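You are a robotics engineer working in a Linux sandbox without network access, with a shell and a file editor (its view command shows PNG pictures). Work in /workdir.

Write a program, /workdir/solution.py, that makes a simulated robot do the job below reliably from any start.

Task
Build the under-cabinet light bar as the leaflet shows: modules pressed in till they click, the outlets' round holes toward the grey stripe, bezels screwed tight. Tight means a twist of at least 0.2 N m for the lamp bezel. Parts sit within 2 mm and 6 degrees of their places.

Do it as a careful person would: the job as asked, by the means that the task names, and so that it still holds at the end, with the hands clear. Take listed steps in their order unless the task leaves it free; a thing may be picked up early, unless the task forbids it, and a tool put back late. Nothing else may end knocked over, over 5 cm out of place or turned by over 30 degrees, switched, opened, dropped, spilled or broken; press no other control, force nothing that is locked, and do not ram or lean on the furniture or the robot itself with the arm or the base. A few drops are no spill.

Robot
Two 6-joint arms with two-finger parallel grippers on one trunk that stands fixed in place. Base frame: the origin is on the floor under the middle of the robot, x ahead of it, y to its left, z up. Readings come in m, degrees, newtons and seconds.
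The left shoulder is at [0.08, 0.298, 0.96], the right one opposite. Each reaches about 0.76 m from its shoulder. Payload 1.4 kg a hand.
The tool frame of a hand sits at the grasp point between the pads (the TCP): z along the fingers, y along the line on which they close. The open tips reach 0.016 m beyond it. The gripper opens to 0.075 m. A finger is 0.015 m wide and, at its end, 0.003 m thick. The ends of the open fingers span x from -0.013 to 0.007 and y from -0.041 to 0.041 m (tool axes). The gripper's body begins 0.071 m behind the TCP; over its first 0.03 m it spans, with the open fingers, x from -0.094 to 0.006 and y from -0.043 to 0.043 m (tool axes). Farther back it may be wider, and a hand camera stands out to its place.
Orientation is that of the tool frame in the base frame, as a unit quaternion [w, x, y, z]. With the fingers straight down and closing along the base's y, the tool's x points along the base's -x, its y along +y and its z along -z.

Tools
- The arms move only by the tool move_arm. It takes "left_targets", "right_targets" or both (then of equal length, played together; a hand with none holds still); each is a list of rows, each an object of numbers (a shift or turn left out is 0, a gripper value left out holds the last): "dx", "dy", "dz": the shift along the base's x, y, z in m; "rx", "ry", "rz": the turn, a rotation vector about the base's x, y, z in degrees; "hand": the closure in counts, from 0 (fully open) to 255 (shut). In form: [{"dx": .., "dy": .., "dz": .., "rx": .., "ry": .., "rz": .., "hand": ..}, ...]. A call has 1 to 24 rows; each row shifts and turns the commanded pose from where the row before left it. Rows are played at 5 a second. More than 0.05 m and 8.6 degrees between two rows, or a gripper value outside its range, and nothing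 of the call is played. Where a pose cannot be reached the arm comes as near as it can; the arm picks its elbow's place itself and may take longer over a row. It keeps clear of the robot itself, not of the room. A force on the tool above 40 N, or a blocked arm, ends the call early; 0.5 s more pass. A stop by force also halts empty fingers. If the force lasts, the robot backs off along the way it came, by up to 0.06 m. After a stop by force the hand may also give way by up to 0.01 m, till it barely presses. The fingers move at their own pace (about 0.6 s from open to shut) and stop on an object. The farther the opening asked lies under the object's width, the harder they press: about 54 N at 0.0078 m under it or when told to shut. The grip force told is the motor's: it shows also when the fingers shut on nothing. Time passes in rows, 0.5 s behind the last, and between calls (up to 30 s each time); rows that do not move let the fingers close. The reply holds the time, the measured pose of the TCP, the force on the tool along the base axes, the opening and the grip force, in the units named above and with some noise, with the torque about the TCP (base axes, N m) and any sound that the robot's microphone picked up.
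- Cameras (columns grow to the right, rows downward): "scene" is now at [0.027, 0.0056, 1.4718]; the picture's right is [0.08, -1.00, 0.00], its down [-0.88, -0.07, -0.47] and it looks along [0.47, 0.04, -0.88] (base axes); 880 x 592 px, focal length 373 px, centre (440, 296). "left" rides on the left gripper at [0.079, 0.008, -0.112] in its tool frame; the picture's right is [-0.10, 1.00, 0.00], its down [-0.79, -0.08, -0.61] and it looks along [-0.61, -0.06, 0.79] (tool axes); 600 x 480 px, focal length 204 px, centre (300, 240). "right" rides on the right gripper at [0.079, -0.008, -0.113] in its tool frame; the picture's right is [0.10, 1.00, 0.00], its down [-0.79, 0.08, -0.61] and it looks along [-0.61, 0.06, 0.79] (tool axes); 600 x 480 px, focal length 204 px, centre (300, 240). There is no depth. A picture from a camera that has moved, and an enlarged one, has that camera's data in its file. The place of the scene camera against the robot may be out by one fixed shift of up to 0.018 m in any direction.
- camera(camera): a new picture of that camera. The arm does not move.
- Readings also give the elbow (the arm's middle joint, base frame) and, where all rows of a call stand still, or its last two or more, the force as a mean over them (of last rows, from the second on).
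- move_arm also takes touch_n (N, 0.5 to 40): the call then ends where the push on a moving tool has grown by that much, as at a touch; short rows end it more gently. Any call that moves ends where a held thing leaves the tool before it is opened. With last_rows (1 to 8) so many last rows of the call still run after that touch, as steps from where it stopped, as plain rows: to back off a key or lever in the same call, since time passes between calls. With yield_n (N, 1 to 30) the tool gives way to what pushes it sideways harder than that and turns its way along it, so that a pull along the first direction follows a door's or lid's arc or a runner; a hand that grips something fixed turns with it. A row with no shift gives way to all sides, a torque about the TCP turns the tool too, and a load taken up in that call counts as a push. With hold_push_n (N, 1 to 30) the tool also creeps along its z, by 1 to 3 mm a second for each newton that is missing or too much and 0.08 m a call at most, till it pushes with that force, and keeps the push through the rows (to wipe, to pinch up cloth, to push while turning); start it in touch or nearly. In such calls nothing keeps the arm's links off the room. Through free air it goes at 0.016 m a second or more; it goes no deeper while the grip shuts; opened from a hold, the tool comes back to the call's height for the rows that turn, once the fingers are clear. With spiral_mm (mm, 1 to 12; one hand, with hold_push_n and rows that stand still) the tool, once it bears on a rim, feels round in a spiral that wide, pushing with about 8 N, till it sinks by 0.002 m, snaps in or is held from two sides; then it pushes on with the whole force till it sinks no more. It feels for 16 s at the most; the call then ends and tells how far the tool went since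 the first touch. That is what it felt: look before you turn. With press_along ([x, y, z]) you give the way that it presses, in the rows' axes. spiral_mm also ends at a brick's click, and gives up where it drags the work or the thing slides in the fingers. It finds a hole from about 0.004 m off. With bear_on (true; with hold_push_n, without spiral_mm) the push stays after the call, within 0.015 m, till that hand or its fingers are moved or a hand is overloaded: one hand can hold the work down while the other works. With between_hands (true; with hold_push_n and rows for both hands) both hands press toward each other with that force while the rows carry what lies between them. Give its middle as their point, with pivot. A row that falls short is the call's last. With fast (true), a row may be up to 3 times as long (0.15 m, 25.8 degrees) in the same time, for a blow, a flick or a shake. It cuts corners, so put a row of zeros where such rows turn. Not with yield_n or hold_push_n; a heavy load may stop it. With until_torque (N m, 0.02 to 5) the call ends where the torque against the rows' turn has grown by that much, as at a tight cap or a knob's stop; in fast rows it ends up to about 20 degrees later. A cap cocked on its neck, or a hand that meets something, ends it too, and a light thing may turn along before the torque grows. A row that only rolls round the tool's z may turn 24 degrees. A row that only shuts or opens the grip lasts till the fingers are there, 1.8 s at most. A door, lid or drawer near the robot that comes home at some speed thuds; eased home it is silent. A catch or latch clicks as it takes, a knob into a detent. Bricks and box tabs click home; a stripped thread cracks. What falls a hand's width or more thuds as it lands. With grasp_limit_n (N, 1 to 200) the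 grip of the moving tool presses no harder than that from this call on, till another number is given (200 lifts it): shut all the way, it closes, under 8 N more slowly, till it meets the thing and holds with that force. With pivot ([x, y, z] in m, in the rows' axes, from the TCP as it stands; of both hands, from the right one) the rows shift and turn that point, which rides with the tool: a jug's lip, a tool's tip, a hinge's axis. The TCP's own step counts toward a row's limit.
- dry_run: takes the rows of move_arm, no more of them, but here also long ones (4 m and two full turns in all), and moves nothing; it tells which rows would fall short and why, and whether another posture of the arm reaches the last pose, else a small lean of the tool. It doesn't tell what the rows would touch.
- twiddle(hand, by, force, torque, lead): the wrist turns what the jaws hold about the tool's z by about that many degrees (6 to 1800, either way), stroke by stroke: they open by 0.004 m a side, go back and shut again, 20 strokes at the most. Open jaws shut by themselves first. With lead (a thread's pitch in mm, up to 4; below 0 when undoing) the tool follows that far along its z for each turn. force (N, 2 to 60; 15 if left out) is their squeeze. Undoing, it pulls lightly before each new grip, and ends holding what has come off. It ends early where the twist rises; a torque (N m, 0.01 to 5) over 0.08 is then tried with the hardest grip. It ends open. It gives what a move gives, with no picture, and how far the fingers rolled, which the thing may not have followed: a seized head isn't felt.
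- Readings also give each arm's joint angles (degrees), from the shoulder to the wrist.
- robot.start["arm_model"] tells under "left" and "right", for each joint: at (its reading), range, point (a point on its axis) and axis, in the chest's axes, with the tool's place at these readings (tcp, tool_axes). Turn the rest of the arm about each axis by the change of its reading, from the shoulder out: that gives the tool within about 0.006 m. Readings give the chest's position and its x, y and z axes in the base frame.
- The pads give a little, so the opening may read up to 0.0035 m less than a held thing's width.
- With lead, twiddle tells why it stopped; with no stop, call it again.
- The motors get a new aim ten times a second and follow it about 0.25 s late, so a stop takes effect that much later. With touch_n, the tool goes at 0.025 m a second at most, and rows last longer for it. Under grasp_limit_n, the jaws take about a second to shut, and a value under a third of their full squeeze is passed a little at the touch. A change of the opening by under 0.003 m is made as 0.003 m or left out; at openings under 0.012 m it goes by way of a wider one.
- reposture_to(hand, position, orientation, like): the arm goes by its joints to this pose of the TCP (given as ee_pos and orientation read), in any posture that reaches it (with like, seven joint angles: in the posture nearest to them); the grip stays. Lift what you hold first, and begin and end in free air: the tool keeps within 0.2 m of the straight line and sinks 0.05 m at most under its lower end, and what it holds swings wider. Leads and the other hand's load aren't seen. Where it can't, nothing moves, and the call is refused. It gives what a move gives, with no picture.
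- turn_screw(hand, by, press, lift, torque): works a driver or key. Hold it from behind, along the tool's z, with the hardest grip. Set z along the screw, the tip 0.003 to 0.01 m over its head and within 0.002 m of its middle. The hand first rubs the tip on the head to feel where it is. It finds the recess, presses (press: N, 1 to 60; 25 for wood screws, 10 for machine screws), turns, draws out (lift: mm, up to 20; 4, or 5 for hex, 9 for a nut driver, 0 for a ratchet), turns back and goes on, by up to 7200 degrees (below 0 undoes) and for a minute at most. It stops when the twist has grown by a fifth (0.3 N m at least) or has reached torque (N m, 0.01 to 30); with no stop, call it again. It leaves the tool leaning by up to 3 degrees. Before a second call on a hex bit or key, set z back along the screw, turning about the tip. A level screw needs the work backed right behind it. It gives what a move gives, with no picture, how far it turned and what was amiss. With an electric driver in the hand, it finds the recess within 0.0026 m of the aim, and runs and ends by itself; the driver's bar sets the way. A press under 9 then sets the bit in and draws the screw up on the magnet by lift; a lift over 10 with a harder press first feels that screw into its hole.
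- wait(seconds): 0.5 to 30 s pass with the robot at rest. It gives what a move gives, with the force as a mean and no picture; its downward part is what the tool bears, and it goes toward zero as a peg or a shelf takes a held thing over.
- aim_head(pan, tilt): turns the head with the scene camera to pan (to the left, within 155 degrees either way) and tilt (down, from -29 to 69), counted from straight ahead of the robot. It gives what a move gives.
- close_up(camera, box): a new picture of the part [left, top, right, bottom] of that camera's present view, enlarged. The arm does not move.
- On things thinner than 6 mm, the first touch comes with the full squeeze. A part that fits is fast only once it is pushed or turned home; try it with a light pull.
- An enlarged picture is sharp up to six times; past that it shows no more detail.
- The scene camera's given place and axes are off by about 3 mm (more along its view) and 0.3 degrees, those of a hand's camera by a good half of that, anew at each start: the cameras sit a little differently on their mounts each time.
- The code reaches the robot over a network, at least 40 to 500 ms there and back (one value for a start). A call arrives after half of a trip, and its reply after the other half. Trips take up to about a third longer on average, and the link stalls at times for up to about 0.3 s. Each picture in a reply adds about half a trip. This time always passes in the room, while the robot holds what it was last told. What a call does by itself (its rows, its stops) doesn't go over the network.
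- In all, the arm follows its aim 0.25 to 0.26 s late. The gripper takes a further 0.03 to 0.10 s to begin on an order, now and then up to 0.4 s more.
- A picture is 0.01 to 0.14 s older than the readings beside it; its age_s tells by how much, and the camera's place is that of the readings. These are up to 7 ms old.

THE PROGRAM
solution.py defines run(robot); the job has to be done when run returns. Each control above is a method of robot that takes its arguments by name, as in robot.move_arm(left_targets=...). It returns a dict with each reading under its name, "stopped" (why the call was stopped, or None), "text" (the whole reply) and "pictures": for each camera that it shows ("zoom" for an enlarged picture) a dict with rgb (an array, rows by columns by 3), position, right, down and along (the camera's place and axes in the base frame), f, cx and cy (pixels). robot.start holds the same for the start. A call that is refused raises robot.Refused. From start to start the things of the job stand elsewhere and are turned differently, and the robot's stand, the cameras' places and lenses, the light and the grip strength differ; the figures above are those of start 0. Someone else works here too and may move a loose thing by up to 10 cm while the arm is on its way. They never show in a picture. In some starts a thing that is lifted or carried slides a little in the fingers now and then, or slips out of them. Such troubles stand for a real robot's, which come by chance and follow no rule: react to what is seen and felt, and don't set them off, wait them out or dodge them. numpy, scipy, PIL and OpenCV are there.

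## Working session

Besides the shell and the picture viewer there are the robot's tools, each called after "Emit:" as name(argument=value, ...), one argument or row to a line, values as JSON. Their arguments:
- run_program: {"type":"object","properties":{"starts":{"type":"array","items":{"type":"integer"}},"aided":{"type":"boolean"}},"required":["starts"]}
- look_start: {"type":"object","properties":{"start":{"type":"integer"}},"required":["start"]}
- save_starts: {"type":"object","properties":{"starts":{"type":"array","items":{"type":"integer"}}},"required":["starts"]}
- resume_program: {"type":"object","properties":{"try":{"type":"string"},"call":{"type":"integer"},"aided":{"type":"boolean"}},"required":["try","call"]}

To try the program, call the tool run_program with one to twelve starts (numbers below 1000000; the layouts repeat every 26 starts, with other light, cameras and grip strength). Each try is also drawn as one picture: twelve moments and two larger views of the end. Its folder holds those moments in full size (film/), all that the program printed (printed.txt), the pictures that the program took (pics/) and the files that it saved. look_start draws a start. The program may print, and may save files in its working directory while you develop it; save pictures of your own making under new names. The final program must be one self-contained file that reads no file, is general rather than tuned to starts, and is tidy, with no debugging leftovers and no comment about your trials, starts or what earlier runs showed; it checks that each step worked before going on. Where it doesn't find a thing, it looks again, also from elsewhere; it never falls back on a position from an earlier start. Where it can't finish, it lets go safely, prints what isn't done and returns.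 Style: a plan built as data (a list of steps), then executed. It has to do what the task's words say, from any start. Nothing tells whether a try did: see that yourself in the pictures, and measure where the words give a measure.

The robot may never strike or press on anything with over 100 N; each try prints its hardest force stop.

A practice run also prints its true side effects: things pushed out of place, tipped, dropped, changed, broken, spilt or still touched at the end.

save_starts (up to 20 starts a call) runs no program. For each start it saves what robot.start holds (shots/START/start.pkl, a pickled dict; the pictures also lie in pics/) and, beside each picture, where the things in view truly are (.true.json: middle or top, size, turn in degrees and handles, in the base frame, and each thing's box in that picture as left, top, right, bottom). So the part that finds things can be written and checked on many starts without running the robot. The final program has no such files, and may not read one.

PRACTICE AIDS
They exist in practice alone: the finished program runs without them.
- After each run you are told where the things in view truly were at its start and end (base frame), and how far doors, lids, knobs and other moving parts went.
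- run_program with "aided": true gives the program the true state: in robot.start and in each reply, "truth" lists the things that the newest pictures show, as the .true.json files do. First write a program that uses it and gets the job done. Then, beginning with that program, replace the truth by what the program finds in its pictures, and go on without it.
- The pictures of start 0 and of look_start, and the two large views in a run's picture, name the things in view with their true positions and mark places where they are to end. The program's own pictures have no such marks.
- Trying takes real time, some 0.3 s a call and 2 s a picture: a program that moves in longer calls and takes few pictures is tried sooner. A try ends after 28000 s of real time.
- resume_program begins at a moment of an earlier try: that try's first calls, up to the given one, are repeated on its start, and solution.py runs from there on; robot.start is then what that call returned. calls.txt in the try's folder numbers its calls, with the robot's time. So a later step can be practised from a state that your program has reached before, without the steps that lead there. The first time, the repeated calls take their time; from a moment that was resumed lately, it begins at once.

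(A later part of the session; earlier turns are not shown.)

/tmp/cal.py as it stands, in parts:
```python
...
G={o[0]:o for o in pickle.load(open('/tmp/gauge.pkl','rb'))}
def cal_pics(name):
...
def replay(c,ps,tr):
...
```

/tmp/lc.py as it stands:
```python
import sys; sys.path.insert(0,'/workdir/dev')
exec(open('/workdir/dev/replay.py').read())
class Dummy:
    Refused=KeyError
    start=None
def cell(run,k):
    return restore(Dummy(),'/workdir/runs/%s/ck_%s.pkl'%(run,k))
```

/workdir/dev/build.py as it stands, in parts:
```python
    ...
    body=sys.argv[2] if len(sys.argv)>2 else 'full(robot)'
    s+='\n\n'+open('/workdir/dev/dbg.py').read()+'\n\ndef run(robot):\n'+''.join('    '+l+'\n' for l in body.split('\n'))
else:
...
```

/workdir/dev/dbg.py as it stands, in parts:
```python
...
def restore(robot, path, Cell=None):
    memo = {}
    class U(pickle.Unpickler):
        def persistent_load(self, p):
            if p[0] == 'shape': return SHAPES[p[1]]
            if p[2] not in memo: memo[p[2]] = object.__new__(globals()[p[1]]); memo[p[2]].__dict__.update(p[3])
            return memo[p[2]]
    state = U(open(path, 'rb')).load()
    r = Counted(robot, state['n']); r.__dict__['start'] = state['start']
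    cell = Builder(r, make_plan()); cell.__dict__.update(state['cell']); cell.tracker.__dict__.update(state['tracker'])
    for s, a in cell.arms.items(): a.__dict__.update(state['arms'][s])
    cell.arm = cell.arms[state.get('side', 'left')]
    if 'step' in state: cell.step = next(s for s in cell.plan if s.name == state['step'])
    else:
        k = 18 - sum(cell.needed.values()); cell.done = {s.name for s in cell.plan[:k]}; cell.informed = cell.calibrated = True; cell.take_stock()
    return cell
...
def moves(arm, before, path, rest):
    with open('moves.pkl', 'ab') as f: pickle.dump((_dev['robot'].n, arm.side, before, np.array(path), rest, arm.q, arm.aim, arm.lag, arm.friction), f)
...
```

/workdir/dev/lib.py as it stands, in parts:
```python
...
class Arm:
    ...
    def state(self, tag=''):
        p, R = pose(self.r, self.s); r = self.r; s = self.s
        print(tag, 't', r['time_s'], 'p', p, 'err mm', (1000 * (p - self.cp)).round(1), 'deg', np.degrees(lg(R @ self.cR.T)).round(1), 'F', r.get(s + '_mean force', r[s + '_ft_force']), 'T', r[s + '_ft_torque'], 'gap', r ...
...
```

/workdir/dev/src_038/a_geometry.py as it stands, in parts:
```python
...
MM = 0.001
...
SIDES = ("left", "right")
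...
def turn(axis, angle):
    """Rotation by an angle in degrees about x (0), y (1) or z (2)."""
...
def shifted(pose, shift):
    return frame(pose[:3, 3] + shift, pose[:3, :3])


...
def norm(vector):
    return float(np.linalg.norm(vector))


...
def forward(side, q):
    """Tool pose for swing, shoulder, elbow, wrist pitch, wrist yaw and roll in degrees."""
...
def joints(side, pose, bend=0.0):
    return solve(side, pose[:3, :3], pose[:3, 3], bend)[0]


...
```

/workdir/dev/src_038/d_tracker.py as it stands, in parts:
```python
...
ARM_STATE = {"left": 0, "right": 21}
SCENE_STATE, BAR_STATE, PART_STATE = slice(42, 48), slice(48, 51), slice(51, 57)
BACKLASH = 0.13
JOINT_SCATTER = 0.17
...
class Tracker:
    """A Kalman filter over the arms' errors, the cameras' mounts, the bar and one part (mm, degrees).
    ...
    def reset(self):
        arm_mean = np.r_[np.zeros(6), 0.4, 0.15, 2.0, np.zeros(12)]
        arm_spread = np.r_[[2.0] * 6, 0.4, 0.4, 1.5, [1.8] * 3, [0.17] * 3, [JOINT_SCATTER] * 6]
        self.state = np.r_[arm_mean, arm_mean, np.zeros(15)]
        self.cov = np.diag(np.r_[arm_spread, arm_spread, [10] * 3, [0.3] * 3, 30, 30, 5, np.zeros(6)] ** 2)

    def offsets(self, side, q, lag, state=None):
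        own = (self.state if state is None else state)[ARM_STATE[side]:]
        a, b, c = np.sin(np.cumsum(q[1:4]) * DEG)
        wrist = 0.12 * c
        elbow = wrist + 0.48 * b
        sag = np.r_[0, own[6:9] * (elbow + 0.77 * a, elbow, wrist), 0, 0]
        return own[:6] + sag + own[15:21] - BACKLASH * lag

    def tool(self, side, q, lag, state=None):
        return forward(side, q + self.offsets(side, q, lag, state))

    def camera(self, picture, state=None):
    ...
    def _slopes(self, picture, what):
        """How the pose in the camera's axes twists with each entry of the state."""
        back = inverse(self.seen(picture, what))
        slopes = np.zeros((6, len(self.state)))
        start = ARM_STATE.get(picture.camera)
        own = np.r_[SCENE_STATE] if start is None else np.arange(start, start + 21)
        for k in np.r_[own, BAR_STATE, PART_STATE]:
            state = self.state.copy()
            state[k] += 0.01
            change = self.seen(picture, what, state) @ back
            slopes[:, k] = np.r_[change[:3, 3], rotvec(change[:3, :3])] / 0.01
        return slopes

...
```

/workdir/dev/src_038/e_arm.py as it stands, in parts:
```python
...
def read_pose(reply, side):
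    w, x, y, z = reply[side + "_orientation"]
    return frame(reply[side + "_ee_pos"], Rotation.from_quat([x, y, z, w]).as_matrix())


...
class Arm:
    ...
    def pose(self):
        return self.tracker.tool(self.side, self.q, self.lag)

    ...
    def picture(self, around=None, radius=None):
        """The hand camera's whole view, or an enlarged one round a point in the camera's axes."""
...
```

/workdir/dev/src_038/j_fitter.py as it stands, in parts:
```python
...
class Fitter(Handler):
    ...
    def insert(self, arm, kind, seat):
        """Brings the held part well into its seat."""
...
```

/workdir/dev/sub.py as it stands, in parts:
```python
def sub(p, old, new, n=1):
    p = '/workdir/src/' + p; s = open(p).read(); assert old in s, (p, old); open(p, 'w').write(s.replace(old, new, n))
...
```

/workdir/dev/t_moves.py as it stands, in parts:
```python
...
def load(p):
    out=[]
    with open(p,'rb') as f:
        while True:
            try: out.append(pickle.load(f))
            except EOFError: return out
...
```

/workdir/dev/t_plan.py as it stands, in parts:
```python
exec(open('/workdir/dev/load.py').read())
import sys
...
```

```bash
cd /workdir; cat > /tmp/t_sights.py <<'E'
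exec(open('/tmp/cal.py').read())
import json,re
NAMES={'reflector':'reflector','frosted lens':'lens','end cover':'cover','lamp module':'lamp','lamp bezel':'bezel','outlet module':'outlet'}
def truth_of(start):
    t=json.load(open(f'/workdir/shots/{start%26}/pics/000_scene.true.json'))
    t=t if isinstance(t,list) else t.get('things',t)
    return [(NAMES[x['name']],np.array(x.get('centre',x.get('middle')))) for x in t if x['name'] in NAMES]
vec=lambda l,k=0: np.array(re.findall(r'\[([^\]]*)\]',l)[k].split(),float)
D=[]
for name in G:
    if name[:3] in ('030','035'): continue
    s=int(name.split('start')[1]); d='/workdir/runs/'+name; T=truth_of(s); M=load(d+'/moves.pkl')
    c0=cell(name,0); tr=c0.tracker; first=[(p.kind,p.pose[:2,3].copy()) for p in c0.parts]; cur=None; used=set()
    for l in open(d+'/out.txt'):
        w=l.split()
        if len(w)<3: continue
        if w[1]=='CKPT':
            try: tr=cell(name,w[2]).tracker
            except Exception: pass
        if w[1]=='choose' and w[3].startswith('['): cur=(w[2],vec(l))
        elif w[1] in('choose','gather','drag'): cur=None
        if w[1]=='sighted' and cur and cur[0]==w[2]:
            kind,p=cur; cur=None; n=int(w[0])
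            est=p[:2]+(turn(2,p[2])@vec(l)[:3])[:2]
            j=[i for i,(k,v) in enumerate(first) if k==kind and norm(v*1000-p[:2])<7]
            cand=[v for k,v in T if k==kind]
            if not j or not cand or j[0] in used: continue
            used.add(j[0]); v=min(cand,key=lambda v:norm(v[:2]*1000-est))
            if norm(v[:2]*1000-est)>40: continue
            m=[m for m in M if m[0]<=n][-1]; side,q,lag=m[1],m[5],m[7]
            tool=tr.tool(side,q,lag); e=(tool-forward(side,q))[:3,3]*1000+np.r_[v[:2]*1000-est,vec(l)[2]*-1]
            D.append((s%26,side,name,q,lag,e,tr.offsets(side,q,lag),tr.state[ARM_STATE[side]:ARM_STATE[side]+9].copy(),tool))
pickle.dump(D,open('/tmp/sights.pkl','wb')); print(len(D))
for lay,side in ((10,'left'),(7,'right'),(6,'left'),(9,'right')):
    for x in sorted([x for x in D if x[:2]==(lay,side)],key=lambda x:x[3][0]):
        q=x[3]; w=x[7][:6]*(0,0,0,1,1,1); f0=(forward(side,q+w)-forward(side,q))[:3,3]*1000
        print(lay,side[0],x[2][:3],'q',q.round(),'pos',(forward(side,q)[:3,3]*1000).round(),'e',x[5],'f0',f0,'e-f0',x[5]-f0)
E
python /tmp/t_sights.py
```

```text
236
10 l 036 q [-27.  60.  38.  80.  -2.  12.] pos [479. 107. 816.] e [-2.  -8.9 -1.1] f0 [ 15.  -17.8  -2.9] e-f0 [-17.    8.9   1.8]
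10 l 034 q [-27.  61.  37.  81.  -2.  12.] pos [480. 107. 813.] e [-1.1 -7.3 -0.8] f0 [ 15.9 -18.8  -3.2] e-f0 [-17.   11.6   2.3]
10 l 038 q [-26.  62.  37.  82.  -2.  12.] pos [473. 111. 807.] e [-2.1 -7.4 -2.1] f0 [ 14.9 -17.4  -3.9] e-f0 [-17.   10.    1.7]
10 l 036 q [-18.   9. 125.  19.   7.  14.] pos [353. 195. 812.] e [-3.2 -6.8 12.7] f0 [ 18.4 -15.7   8.6] e-f0 [-21.6   8.9   4.1]
10 l 034 q [-18.   8. 125.  20.   7.  14.] pos [352. 195. 815.] e [-3.4 -7.4 12.5] f0 [ 18.3 -15.9   8.6] e-f0 [-21.7   8.5   3.9]
10 l 038 q [-18.   8. 125.  20.   7.  13.] pos [353. 195. 816.] e [-4.1 -7.2 13. ] f0 [ 19.  -15.5   9. ] e-f0 [-23.1   8.3   4. ]
10 l 034 q [  9.  20. 117.  15.  -5.  -2.] pos [405. 368. 788.] e [-2.5  2.5 11. ] f0 [21.9 -6.   6.8] e-f0 [-24.4   8.5   4.2]
7 r 037 q [ -8.  48.  62.  73.   2. -26.] pos [ 451. -383.  810.] e [-0.9 -1.3 -1.7] f0 [14.5  3.1 -3.4] e-f0 [-15.4  -4.4   1.7]
7 r 038 q [ -8.  50.  60.  74.   2. -27.] pos [ 458. -383.  809.] e [-1.2 -1.7 -0. ] f0 [16.1  2.5 -3.6] e-f0 [-17.3  -4.2   3.6]
7 r 037 q [ 2. 66. 36. 36. 14. 11.] pos [ 694. -308.  807.] e [-4.5 -0.4  8.8] f0 [13.5  6.2  7.8] e-f0 [-18.   -6.5   1. ]
7 r 038 q [ 2. 66. 36. 36. 13. 11.] pos [ 692. -306.  803.] e [-5.  -3.2  9.6] f0 [13.1  5.7  7.5] e-f0 [-18.1  -8.8   2. ]
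7 r 038 q [  7.  16. 123.  21.   1.  -3.] pos [ 358. -267.  781.] e [-2.7  1.5  4.1] f0 [13.3  6.5  2.7] e-f0 [-16.1  -4.9   1.3]
7 r 037 q [  8.  16. 123.  21.   1.  -2.] pos [ 357. -265.  781.] e [-2.4  0.1  4. ] f0 [13.4  6.8  2.8] e-f0 [-15.8  -6.7   1.3]
7 r 038 q [18. 36. 96. 16.  1. -2.] pos [ 494. -162.  782.] e [-2.4  0.   6. ] f0 [10.8  8.7  5.7] e-f0 [-13.2  -8.7   0.3]
7 r 037 q [18. 35. 96. 16.  1. -2.] pos [ 494. -161.  783.] e [-2.7  2.7  5.9] f0 [10.9  9.   5.9] e-f0 [-13.6  -6.3  -0. ]
7 r 037 q [27. 33. 95. 32.  0. -3.] pos [ 423. -121.  787.] e [-2.8  3.6  4. ] f0 [10.3 11.   2.9] e-f0 [-13.1  -7.4   1.1]
7 r 038 q [27. 33. 95. 31.  0. -3.] pos [ 423. -121.  784.] e [-3.1  3.9  4.4] f0 [10.2 10.6  2.8] e-f0 [-13.3  -6.7   1.6]
7 r 038 q [ 42.  29. 101.  23.   3.   1.] pos [366. -31. 794.] e [-5.4  4.8  5.8] f0 [ 6.7 12.7  4.2] e-f0 [-12.   -7.9   1.6]
7 r 038 q [42. 54. 60. 32.  3.  2.] pos [478.  72. 786.] e [-4.8  5.1  6. ] f0 [ 6.3 12.5  5.9] e-f0 [-11.2  -7.4   0.1]
7 r 037 q [ 43.  28. 102.  23.   3.   2.] pos [364. -30. 795.] e [-4.7  4.6  5.2] f0 [ 6.5 13.   4.2] e-f0 [-11.2  -8.4   1. ]
7 r 037 q [44. 55. 58. 34. 10. 11.] pos [476.  75. 788.] e [-3.6  4.2  5.1] f0 [ 6.2 13.2  5.5] e-f0 [-9.8 -9.  -0.4]
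7 r 037 q [ 53.  29. 108.   4.   4.   2.] pos [328.  42. 790.] e [-8.1  6.8  7.5] f0 [ 3.3 13.4  7.1] e-f0 [-11.5  -6.6   0.4]
6 l 034 q [-48.  34.  91.  36.   2.   2.] pos [329. -10. 794.] e [ 4.3 10.2 -2. ] f0 [-7.1 16.  -2. ] e-f0 [11.3 -5.8 -0. ]
6 l 034 q [-42.  22. 111.  31.   1.  -1.] pos [298.  76. 791.] e [ 5.  13.  -1.5] f0 [-8.7 15.3 -1.2] e-f0 [13.8 -2.3 -0.3]
6 l 034 q [-40.  47.  68.  46.   2.   0.] pos [424. -13. 793.] e [ 3.8  9.5 -1.5] f0 [-9.3 15.  -2.1] e-f0 [13.1 -5.4  0.6]
6 l 034 q [-27.   8. 129.  45.  -1.  32.] pos [235. 242. 799.] e [4.8 8.4 4.1] f0 [-11.   11.4   4.4] e-f0 [15.8 -3.  -0.2]
6 l 034 q [-27.  22. 111.  31.   3.   4.] pos [351. 148. 789.] e [ 2.4  9.  -1.4] f0 [-12.5  12.3  -1.1] e-f0 [15.  -3.3 -0.3]
6 l 034 q [-21.  59.  43.  37.   2.  -1.] pos [634.  75. 832.] e [-0.8  3.5 -8.8] f0 [-12.1  10.6  -8.2] e-f0 [11.4 -7.1 -0.5]
6 l 034 q [-14.  63.  35.  54. -17. -36.] pos [634. 177. 816.] e [-3.4  2.  -6.2] f0 [-13.3   8.5  -3.9] e-f0 [10.  -6.5 -2.3]
6 l 034 q [ -4.  22. 109.  24.   0.  -4.] pos [429. 268. 802.] e [-1.   0.4 -3.5] f0 [-15.9   6.5  -3.7] e-f0 [14.9 -6.1  0.2]
6 l 034 q [ 1. 63. 33. 60.  2.  1.] pos [626. 307. 820.] e [-1.9 -1.7 -3. ] f0 [-16.7   5.1  -3.7] e-f0 [14.8 -6.8  0.7]
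6 l 034 q [11. 48. 59. 56.  3.  2.] pos [535. 387. 821.] e [-1.5 -2.6 -1.8] f0 [-17.7   2.1  -1.4] e-f0 [16.2 -4.8 -0.4]
6 l 034 q [ 13.  23. 106.  35.   3.   3.] pos [399. 371. 801.] e [-1.6 -2.  -1.5] f0 [-17.6   1.5  -1.2] e-f0 [16.  -3.5 -0.3]
9 r 032 q [ 6. 67. 34. 49.  1. -4.] pos [ 653. -245.  787.] e [-1.9 -0.2  4.5] f0 [10.9 10.1  4.7] e-f0 [-12.8 -10.4  -0.2]
9 r 032 q [ 11.  71.  27.  42. -12. -18.] pos [ 687. -160.  801.] e [-8.6 -5.2  9.1] f0 [ 7.7 10.5  7.6] e-f0 [-16.3 -15.8   1.4]
9 r 032 q [ 18.  70.  29.  35.  -9. -13.] pos [678. -77. 807.] e [-6.8 -5.4  8.2] f0 [ 5.1 11.2  7.7] e-f0 [-11.8 -16.6   0.5]
9 r 032 q [ 24.  24. 111.  21.  -0.  -7.] pos [ 397. -158.  787.] e [-5.5  2.4  3.1] f0 [ 7.6 13.1  3.3] e-f0 [-13.1 -10.7  -0.2]
9 r 032 q [ 35.  27.  98.  29. -16. -31.] pos [391. -39. 820.] e [-7.1  0.9  8.3] f0 [ 4.2 13.9  5.7] e-f0 [-11.4 -13.    2.6]
```

```bash
cd /workdir; cat > /tmp/t_j.py <<'E'
exec(open('/tmp/cal.py').read())
for s in range(13):
    st=pickle.load(open(f'/workdir/shots/{s}/start.pkl','rb'))
    for side in SIDES:
        p=read_pose(st,side); q=joints(side,p); r=np.array(st[side+'_joint angles']); m=st['arm_model'][side]
        if s==10 and side=='left': print(m, st['chest position'])
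        print(s,side[0],'ik',q,'read',r,'elbow',np.array(st[side+'_elbow'])*1000,'ee',p[:3,3]*1000,'model tcp',(np.array(m['tcp'])+st['chest position'])*1000)
E
python /tmp/t_j.py
```

```text
0 l ik [-6.7  0.8 84.  95.1  0.6 -6.4] read [ 6.7  0.8  0.  97.7 81.4 89.4  6.4] elbow [  82.9  297.1 1223.8] ee [ 289.3  266.3 1006.6] model tcp [ 289.4  266.2 1006.7]
0 r ik [-14.8   7.3  86.9  86.9   0.6 -14.3] read [-14.8   7.2   0.  100.7  73.1  90.7 -14.2] elbow [ 112.1 -314.  1221.9] ee [ 305.9 -378.3  964.1] model tcp [ 305.9 -378.4  964. ]
1 l ik [-28.1  11.1  68.7  99.7   0.7 -27.7] read [28.1 11.1  0.  82.5 85.9 89.3 27.6] elbow [ 122.1  267.  1219.1] ee [ 298.3  147.3 1023.1] model tcp [ 298.3  147.5 1023.1]
1 r ik [35.  22.  67.3 90.5  0.2 34.2] read [34.9 22.   0.  81.1 76.7 90.2 34.2] elbow [ 157.  -232.1 1204.8] ee [320.9 -88.1 967.1] model tcp [321.1 -88.1 967. ]
2 l ik [-12.3   8.1  77.5  94.2  -0.5 -12.1] read [12.3  8.1  0.  91.3 80.4 90.5 12. ] elbow [ 116.1  288.2 1221. ] ee [ 318.7  235.8 1000.2] model tcp [ 318.7  235.7 1000.3]
2 r ik [32.6 17.8 72.9 89.   0.2 32. ] read [32.6 17.8  0.  86.8 75.1 90.2 32. ] elbow [ 145.  -245.9 1211. ] ee [ 314.6 -109.9  967.5] model tcp [ 314.5 -110.   967.4]
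3 l ik [ 1.1 10.5 82.4 87.   0.   2. ] read [-1.  10.5  0.  96.2 73.2 90.  -2. ] elbow [ 128.   300.9 1220. ] ee [336.3 306.6 966.6] model tcp [336.4 306.4 966.7]
3 r ik [-18.3   7.1  87.1  86.8   0.3 -17.9] read [-18.4   7.    0.  100.9  73.   90.3 -17.9] elbow [ 110.  -316.1 1222. ] ee [ 300.4 -394.8  964.3] model tcp [ 300.2 -395.1  964.4]
4 l ik [-43.4  15.1  76.4  88.2   0.6 -43. ] read [43.4 15.1  0.  90.2 74.5 89.4 42.9] elbow [ 125.   238.9 1214.9] ee [263.2  64.1 967.9] model tcp [263.2  64.2 968.1]
4 r ik [14.2 10.6 75.1 94.1 -0.7 14. ] read [14.2 10.7  0.  88.8 80.4 89.3 13.9] elbow [ 126.9 -283.1 1218.9] ee [ 326.7 -219.6  998. ] model tcp [ 326.7 -219.6  998. ]
5 l ik [-28.6  11.9  67.8  99.8  -0.5 -28.3] read [28.6 11.9  0.  81.6 86.  90.4 28.2] elbow [ 124.9  263.9 1217.9] ee [ 301.5  146.1 1022.3] model tcp [ 301.5  146.1 1022.4]
5 r ik [-35.3   5.4  88.9  85.8   0.2 -34.9] read [-35.4   5.4   0.  102.7  72.1  90.2 -35. ] elbow [  96.1 -326.  1223. ] ee [ 257.  -471.4  963.9] model tcp [ 256.8 -471.5  964. ]
6 l ik [-29.5  12.8  72.9  94.    0.8 -28.9] read [29.5 12.8  0.  86.8 80.1 89.3 28.9] elbow [ 128.1  260.9 1216.8] ee [303.3 135.7 996. ] model tcp [303.2 135.5 996. ]
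6 r ik [30.9 15.  76.6 87.9 -0.8 30.4] read [30.9 15.   0.  90.4 74.2 89.3 30.5] elbow [ 136.  -253.9 1214.9] ee [ 308.8 -122.6  967.4] model tcp [ 308.6 -122.5  967.6]
7 l ik [-12.8   8.7  84.5  86.5  -0.5 -12.6] read [12.9  8.7  0.  98.3 72.7 90.6 12.7] elbow [ 118.  287. 1221.] ee [321.4 232.3 966.1] model tcp [321.5 232.1 966. ]
7 r ik [32.7 17.9 72.9 88.8  0.3 31.9] read [32.7 18.   0.  86.6 75.1 90.3 31.9] elbow [ 144.8 -245.  1210.9] ee [ 315.  -109.6  966.7] model tcp [ 315.2 -109.7  966.7]
8 l ik [-13.4   9.4  83.6  86.8  -0.6 -13.1] read [13.4  9.4  0.  97.4 73.  90.7 13.1] elbow [ 120.9  285.  1219.8] ee [323.5 228.8 966.8] model tcp [323.5 228.9 966.9]
8 r ik [33.5 19.6 70.6 89.4 -0.6 33. ] read [33.5 19.5  0.  84.4 75.6 89.4 33. ] elbow [ 150.1 -240.2 1208.8] ee [317.1 -98.9 967.6] model tcp [316.9 -98.9 967.9]
9 l ik [-6.8 10.7 82.1 87.  -0.1 -6.6] read [ 6.8 10.7  0.  95.8 73.3 90.1  6.6] elbow [ 129.   291.8 1218.9] ee [335.6 262.5 966.8] model tcp [335.5 262.7 966.6]
9 r ik [-22.6   6.4  87.2  87.    0.1 -22.1] read [-22.6   6.4   0.  101.   73.2  90.2 -22.2] elbow [ 106.  -319.  1222.1] ee [ 291.6 -414.6  966.6] model tcp [ 291.3 -414.6  966.5]
{'at': [-31.2, 5.21, 0.0, 93.57, 80.74, 90.6, -30.58], 'range': [[-148.0, 173.0], [-88.0, 118.0], [0.0, 0.0], [2.0, 175.0], [-88.0, 88.0], [2.0, 178.0], [-118.0, 118.0]], 'point': [[0.06, 0.3, -0.0409], [0.0771, 0.3103, 0.0], [0.0771, 0.3103, 0.0], [0.0976, 0.3228, 0.2629], [0.3126, 0.4529, 0.2848], [0.3469, 0.4737, 0.2111], [0.3132, 0.4537, 0.1755]], 'axis': [[0.0, 0.0, -1.0], [-0.518, 0.8554, 0.0], [0.0, 0.0, 0.0], [-0.518, 0.8554, 0.0], [-0.518, 0.8554, 0.0], [0.8554, 0.5179, 0.0084], [-0.0018, -0.0134, 0.9999]], 'slides': [False, False, False, False, False, False, False], 'tcp': [0.2694, 0.455, 0.0444], 'tool_axes':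 [[-0.9999, -0.0107, -0.0019], [-0.0108, 0.9999, 0.0134], [0.0018, 0.0134, -0.9999]]} [-0.0, 0.0002, 0.96]
10 l ik [31.2  5.2 79.9 94.4 -0.6 30.6] read [-31.2   5.2   0.   93.6  80.7  90.6 -30.6] elbow [  97.9  322.9 1222.9] ee [ 269.5  455.  1004.2] model tcp [ 269.4  455.2 1004.4]
10 r ik [28.7 11.8 80.8 87.3 -0.5 28.4] read [28.6 11.8  0.  94.6 73.5 89.4 28.5] elbow [ 124.8 -265.1 1218.1] ee [ 301.3 -142.5  966.7] model tcp [ 301.4 -142.2  966.7]
11 l ik [-34.3  21.1  68.5  90.1   0.4 -33.8] read [34.3 21.   0.  82.4 76.3 89.6 33.7] elbow [ 154.9  235.  1206.2] ee [319.4  91.8 967.7] model tcp [319.3  91.8 967.9]
11 r ik [13.4  9.5 83.5 86.6 -0.3 13.1] read [13.4  9.6  0.  97.2 72.9 89.8 13.1] elbow [ 121.9 -285.  1220.2] ee [ 324.3 -226.   966.5] model tcp [ 324.4 -226.   966.4]
12 l ik [-17.8  15.5  76.2  88.2  -0.3 -17.5] read [17.9 15.5  0.  89.9 74.5 90.2 17.5] elbow [ 145.9  272.  1213.8] ee [342.9 195.9 966.8] model tcp [342.9 195.8 966.4]
12 r ik [-22.7   6.3  88.1  86.7   0.2 -22.3] read [-22.7   6.4   0.  101.7  73.   90.2 -22.3] elbow [ 105.8 -319.  1222. ] ee [ 289.  -414.4  963.7] model tcp [ 288.8 -414.5  963.5]
```

```bash
cd /workdir; grep -n "forward(\|joints(\|solve(\|ARM_BASE" src/[d-k]*.py | cut -c1-170; python - <<'E'
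import sys; sys.path.insert(0,'/workdir/dev')
from sub import *
sub('d_tracker.py','''BACKLASH = 0.13''','''SHIFT_STATE = {"left": slice(57, 60), "right": slice(60, 63)}
BACKLASH = 0.13''')
sub('d_tracker.py','np.r_[arm_mean, arm_mean, np.zeros(15)]','np.r_[arm_mean, arm_mean, np.zeros(21)]')
sub('d_tracker.py','30, 30, 5, np.zeros(6)] ** 2)','30, 30, 5, np.zeros(6), [15] * 6] ** 2)')
sub('d_tracker.py','''    def tool(self, side, q, lag, state=None):
        return forward(side, q + self.offsets(side, q, lag, state))
''','''    def shift(self, side, state=None):
        return (self.state if state is None else state)[SHIFT_STATE[side]] * MM

    def tool(self, side, q, lag, state=None):
        return shifted(forward(side, q + self.offsets(side, q, lag, state)), self.shift(side, state))
''')
sub('d_tracker.py','else np.arange(start, start + 21)','else np.r_[start:start + 21, SHIFT_STATE[picture.camera]]')
s=open('/workdir/dev/dbg.py').read()
s=s.replace("    for s, a in cell.arms.items(): a.__dict__.update(state['arms'][s])\n","    for s, a in cell.arms.items(): a.__dict__.update(state['arms'][s])\n    t = cell.tracker; k = len(Tracker().state) - len(t.state); t.state, t.cov = np.pad(t.state, (0, k)), np.pad(t.cov, (0, k))\n")
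open('/workdir/dev/dbg.py','w').write(s)
E
cat > /tmp/t_cal.py <<'E'
exec(open('/tmp/cal.py').read())
out=[]
for name in G:
    if name[:3] in ('030','035'): continue
    c,ps=cal_pics(name); true,st=G[name][1:3]
    tr=Tracker(); sh,fad=replay(c,ps,tr)
    S=tr.cov[BAR_STATE,BAR_STATE]; K=tr.cov[:,BAR_STATE]@np.linalg.inv(S+np.diag([.7,.7,.08])**2)
    st=tr.state+K@(true-tr.state[BAR_STATE]); cov=tr.cov-K@tr.cov[BAR_STATE]
    print(name[:3],'%2d'%(int(name[9:])%26),'err',tr.state[BAR_STATE]-true,'L',st[:9],st[57:60],'R',st[21:30],st[60:63],'fade %.3f'%np.sqrt((fad**2).mean()))
    out.append((name,true,tr.state,tr.cov,st,cov))
print('sd',np.sqrt(np.diag(cov))[np.r_[:12,57:60]].round(2).tolist())
pickle.dump(out,open('/tmp/cal1.pkl','wb'))
E
python /tmp/t_cal.py | sort -k2,2n
```

```text
src/d_tracker.py:45:        return forward(side, q + self.offsets(side, q, lag, state))
src/d_tracker.py:185:                cov = np.linalg.solve(identity + self.cov @ normal, self.cov)
src/e_arm.py:29:        self.q = joints(side, read_pose(robot.start, side))
src/e_arm.py:48:        true = joints(self.side, pose, LEAST_BEND)
src/e_arm.py:52:        q = joints(self.side, read_pose(reply, self.side))
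src/e_arm.py:84:        distance, angle = apart(forward(self.side, a), forward(self.side, b))
src/e_arm.py:104:            a, b = forward(self.side, self.aim), forward(self.side, q)
src/e_arm.py:132:        if apart(forward(self.side, self.q), forward(self.side, goal))[0] > 0.03:
src/e_arm.py:165:            distance, angle = apart(forward(self.side, q), forward(self.side, q + self.strain(q, point, push)))
src/e_arm.py:193:        q = joints(self.side, picture.read @ inverse(self.tracker.mounts[self.side]))
src/g_planner.py:49:    q, spare = solve(side, poses[:, :3, :3], poses[:, :3, 3])
src/g_planner.py:175:    spare = np.min([solve(side, way[:, :3, :3], way[:, :3, 3])[1] for way in (rim @ poses, hover @ poses)], 0)
src/h_bench.py:147:            way = np.linspace(*(joints(arm.side, pose, LEAST_BEND) for pose in ends), 60)
src/h_bench.py:148:            if room.headroom(np.array([forward(arm.side, q) for q in way]), np.vstack(points), 12).min() > CLEARANCE:
src/h_bench.py:157:            self.travel(arm, forward(arm.side, PARK_JOINTS[arm.side]))
036  0 err [-1.   3.  -0.1] L [-0.2 -0.5 -0.2 -0.4 -1.7  1.4  0.3  0.1  1.9] [-4.6 -3.7 -3.3] R [ 0.9 -1.1  0.4  0.7  2.9 -3.5  0.4  0.1  1.6] [ 3.4  5.4 -4.4] fade 0.044
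037  0 err [-1.4 -4.2 -0.1] L [-0.2 -0.5 -0.2 -0.5 -1.7  1.3  0.3  0.1  1.9] [-5.  -3.3 -2.9] R [ 0.8 -1.   0.6  0.3  2.9 -3.3  0.3  0.2  2. ] [ 1.8  3.8 -2.8] fade 0.053
sd [0.31, 0.73, 0.88, 0.72, 0.15, 0.33, 0.34, 0.4, 1.43, 0.68, 1.21, 1.0, 2.24, 2.58, 4.14]
032  1 err [1.2 2.5 0.1] L [-0.2 -0.4  0.9  2.1 -0.9  0.1  0.3  0.2  2. ] [13.2 -3.2  1.6] R [-0.7 -0.3  0.  -2.2 -1.3  1.3  0.3  0.2  2.3] [-9.4  0.6  0.2] fade 0.040
037  2 err [2.7 3.1 0.1] L [-0.2 -0.3 -0.3 -1.8 -0.6  1.2  0.3  0.2  2.2] [-9.1 -0.9  0.8] R [-0.3 -0.   0.6  0.2 -0.2 -2.7  0.3  0.2  2.6] [4.3 3.3 4.1] fade 0.045
037  3 err [-1.5 -1.4 -0.1] L [-0.3 -0.5  0.5 -0.6 -1.7 -1.2  0.3  0.2  2.3] [-1.9 -1.   1.7] R [-0.2 -0.6  1.3  1.2  0.7  1.7  0.3  0.2  2. ] [9.5 2.1 3.9] fade 0.052
032  4 err [ 7.4 -2.6  0.1] L [-0.5 -1.2 -0.3 -2.1 -2.3  1.4  0.4  0.1  1.9] [-12.3  -2.3  -7.2] R [-0.4 -0.6  0.8 -0.6 -0.2  2.1  0.4  0.2  2.3] [1.9 1.5 1.5] fade 0.045
032  5 err [-0.5  0.9  0.1] L [-0.6 -1.1  0.2  1.2 -2.7  1.   0.3  0.1  1.9] [ 2.9 -4.5 -6.3] R [ 0.  -1.   1.   0.1  0.6 -1.1  0.3  0.2  2. ] [ 3.2  1.7 -0.9] fade 0.053
034  6 err [-3.5 -0.8 -0. ] L [-0.4 -0.5  0.8  3.2 -1.9 -0.1  0.3  0.2  2. ] [15.7 -2.8 -0.3] R [-0.2 -0.4  0.9  1.  -0.3 -2.4  0.3  0.2  2. ] [7.3 1.8 1.2] fade 0.042
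037  7 err [ 9.9 -0.1  0.1] L [ 0.8 -0.4 -0.8 -0.2  0.8  0.1  0.3  0.1  2.2] [-6.1 -3.2 -5.7] R [-0.7 -0.7 -0.5 -2.9 -1.5  0.9  0.3  0.1  2.2] [-16.3  -2.9  -4.6] fade 0.057
038  7 err [ 5.  -1.3  0.1] L [ 0.6  0.1 -0.9 -0.3  1.  -0.2  0.2  0.1  2.3] [-5.9 -0.1 -1.3] R [-0.8 -0.6  0.4 -3.7 -1.5  0.8  0.3  0.2  2.3] [-15.8  -1.3   1.1] fade 0.048
034  8 err [5.2 0.8 0.4] L [-0.2  0.3 -0.   1.1 -1.1  1.2  0.3  0.2  2.3] [ 5.2 -2.1  2.3] R [ 0.1 -1.1  0.7 -2.4  0.9 -1.   0.4  0.2  2.1] [-8.1  1.4 -1. ] fade 0.045
032  9 err [2.2 5.1 0.5] L [-0.1 -0.2 -0.1  1.4 -0.9  0.6  0.2  0.1  2.1] [ 3.7 -1.1 -1.4] R [-0.5 -0.  -0.6 -3.  -2.7  2.3  0.3  0.2  2.4] [-15.2  -9.1   1.9] fade 0.047
034 10 err [10.  -0.5 -0.2] L [ 1.7 -1.5 -1.  -4.   3.6  1.6  0.4  0.1  2.1] [-26.1  -1.2  -9.8] R [ 0.2 -0.4  0.  -0.7  0.5 -0.9  0.4  0.2  2.1] [-2.5  1.4 -1.5] fade 0.039
036 10 err [ 9.1 -2.8 -0.1] L [ 1.5 -1.2 -1.3 -4.   3.5  1.6  0.4  0.1  2.2] [-26.7   0.2  -8.4] R [ 0.   0.1  0.  -1.1  0.3 -1.   0.4  0.2  2.2] [-3.4  1.8  3. ] fade 0.041
038 10 err [11.7  4.1  0.1] L [ 1.7 -1.  -1.4 -4.1  3.5  1.7  0.3  0.1  2.3] [-28.5  -1.4  -7.5] R [ 0.1 -0.8  0.3 -1.   0.5 -1.1  0.4  0.2  2.2] [-3.4  2.2 -1.8] fade 0.043
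034 11 err [ 2.6 -0.2 -0.1] L [-0.3 -0.7  0.4 -0.2 -1.4  2.3  0.3  0.2  2.2] [-0.6 -2.4 -1.4] R [-0.  -0.2  0.4 -1.   0.1 -3.2  0.4  0.1  2. ] [-0.9  2.8  2.5] fade 0.048
036 11 err [4.6 0.6 0.2] L [-0.2 -0.3  0.5 -0.7 -1.4  2.2  0.3  0.2  2.4] [-1.5 -3.1  1.3] R [ 0.  -0.7 -0.2 -0.4  0.3 -3.4  0.3  0.1  1.9] [-3.1  2.5 -5.4] fade 0.053
038 11 err [ 7.  -1.4 -0. ] L [-0.3 -0.7  0.1 -0.1 -1.6  2.2  0.3  0.1  2.1] [-2.3 -3.  -2.9] R [ 0.2 -0.5  0.5 -1.   0.2 -3.1  0.4  0.1  2.1] [-1.   2.   0.7] fade 0.053
036 12 err [-1.6 -1.3  0.2] L [-0.1 -0.3  0.4  2.4 -1.2  2.6  0.2  0.2  2.1] [11.1 -3.5 -0.4] R [-0.2  0.   1.1  2.7 -0.2 -1.2  0.2  0.2  2.1] [18.1  2.   2.2] fade 0.048
038 12 err [-1.7  3.7  0.2] L [ 0.  -0.3  0.4  2.3 -1.2  2.6  0.3  0.1  1.8] [10.  -4.7 -0.5] R [-0.5 -0.9  1.6  2.5  0.1 -1.6  0.1  0.2  2.2] [14.7  2.4 -2. ] fade 0.055
```

```bash
cd /workdir; ls; wc -l src/*; diff -r src dev/src_038 | head -100
```

```text
dev
pics
runs
shots
solution.py
src
start0
   165 src/a_geometry.py
   354 src/b_shapes.py
   110 src/c_vision.py
   223 src/d_tracker.py
   214 src/e_arm.py
   310 src/f_survey.py
   299 src/g_planner.py
   207 src/h_bench.py
   281 src/i_handler.py
   352 src/j_fitter.py
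   158 src/k_main.py
  2673 total
diff -r src/d_tracker.py dev/src_038/d_tracker.py
5d4
< SHIFT_STATE = {"left": slice(57, 60), "right": slice(60, 63)}
34,35c33,34
<         self.state = np.r_[arm_mean, arm_mean, np.zeros(21)]
<         self.cov = np.diag(np.r_[arm_spread, arm_spread, [10] * 3, [0.3] * 3, 30, 30, 5, np.zeros(6), [15] * 6] ** 2)
---
>         self.state = np.r_[arm_mean, arm_mean, np.zeros(15)]
>         self.cov = np.diag(np.r_[arm_spread, arm_spread, [10] * 3, [0.3] * 3, 30, 30, 5, np.zeros(6)] ** 2)
45,47d43
<     def shift(self, side, state=None):
<         return (self.state if state is None else state)[SHIFT_STATE[side]] * MM
< 
49c45
<         return shifted(forward(side, q + self.offsets(side, q, lag, state)), self.shift(side, state))
---
>         return forward(side, q + self.offsets(side, q, lag, state))
116c112
<         own = np.r_[SCENE_STATE] if start is None else np.r_[start:start + 21, SHIFT_STATE[picture.camera]]
---
>         own = np.r_[SCENE_STATE] if start is None else np.arange(start, start + 21)
```

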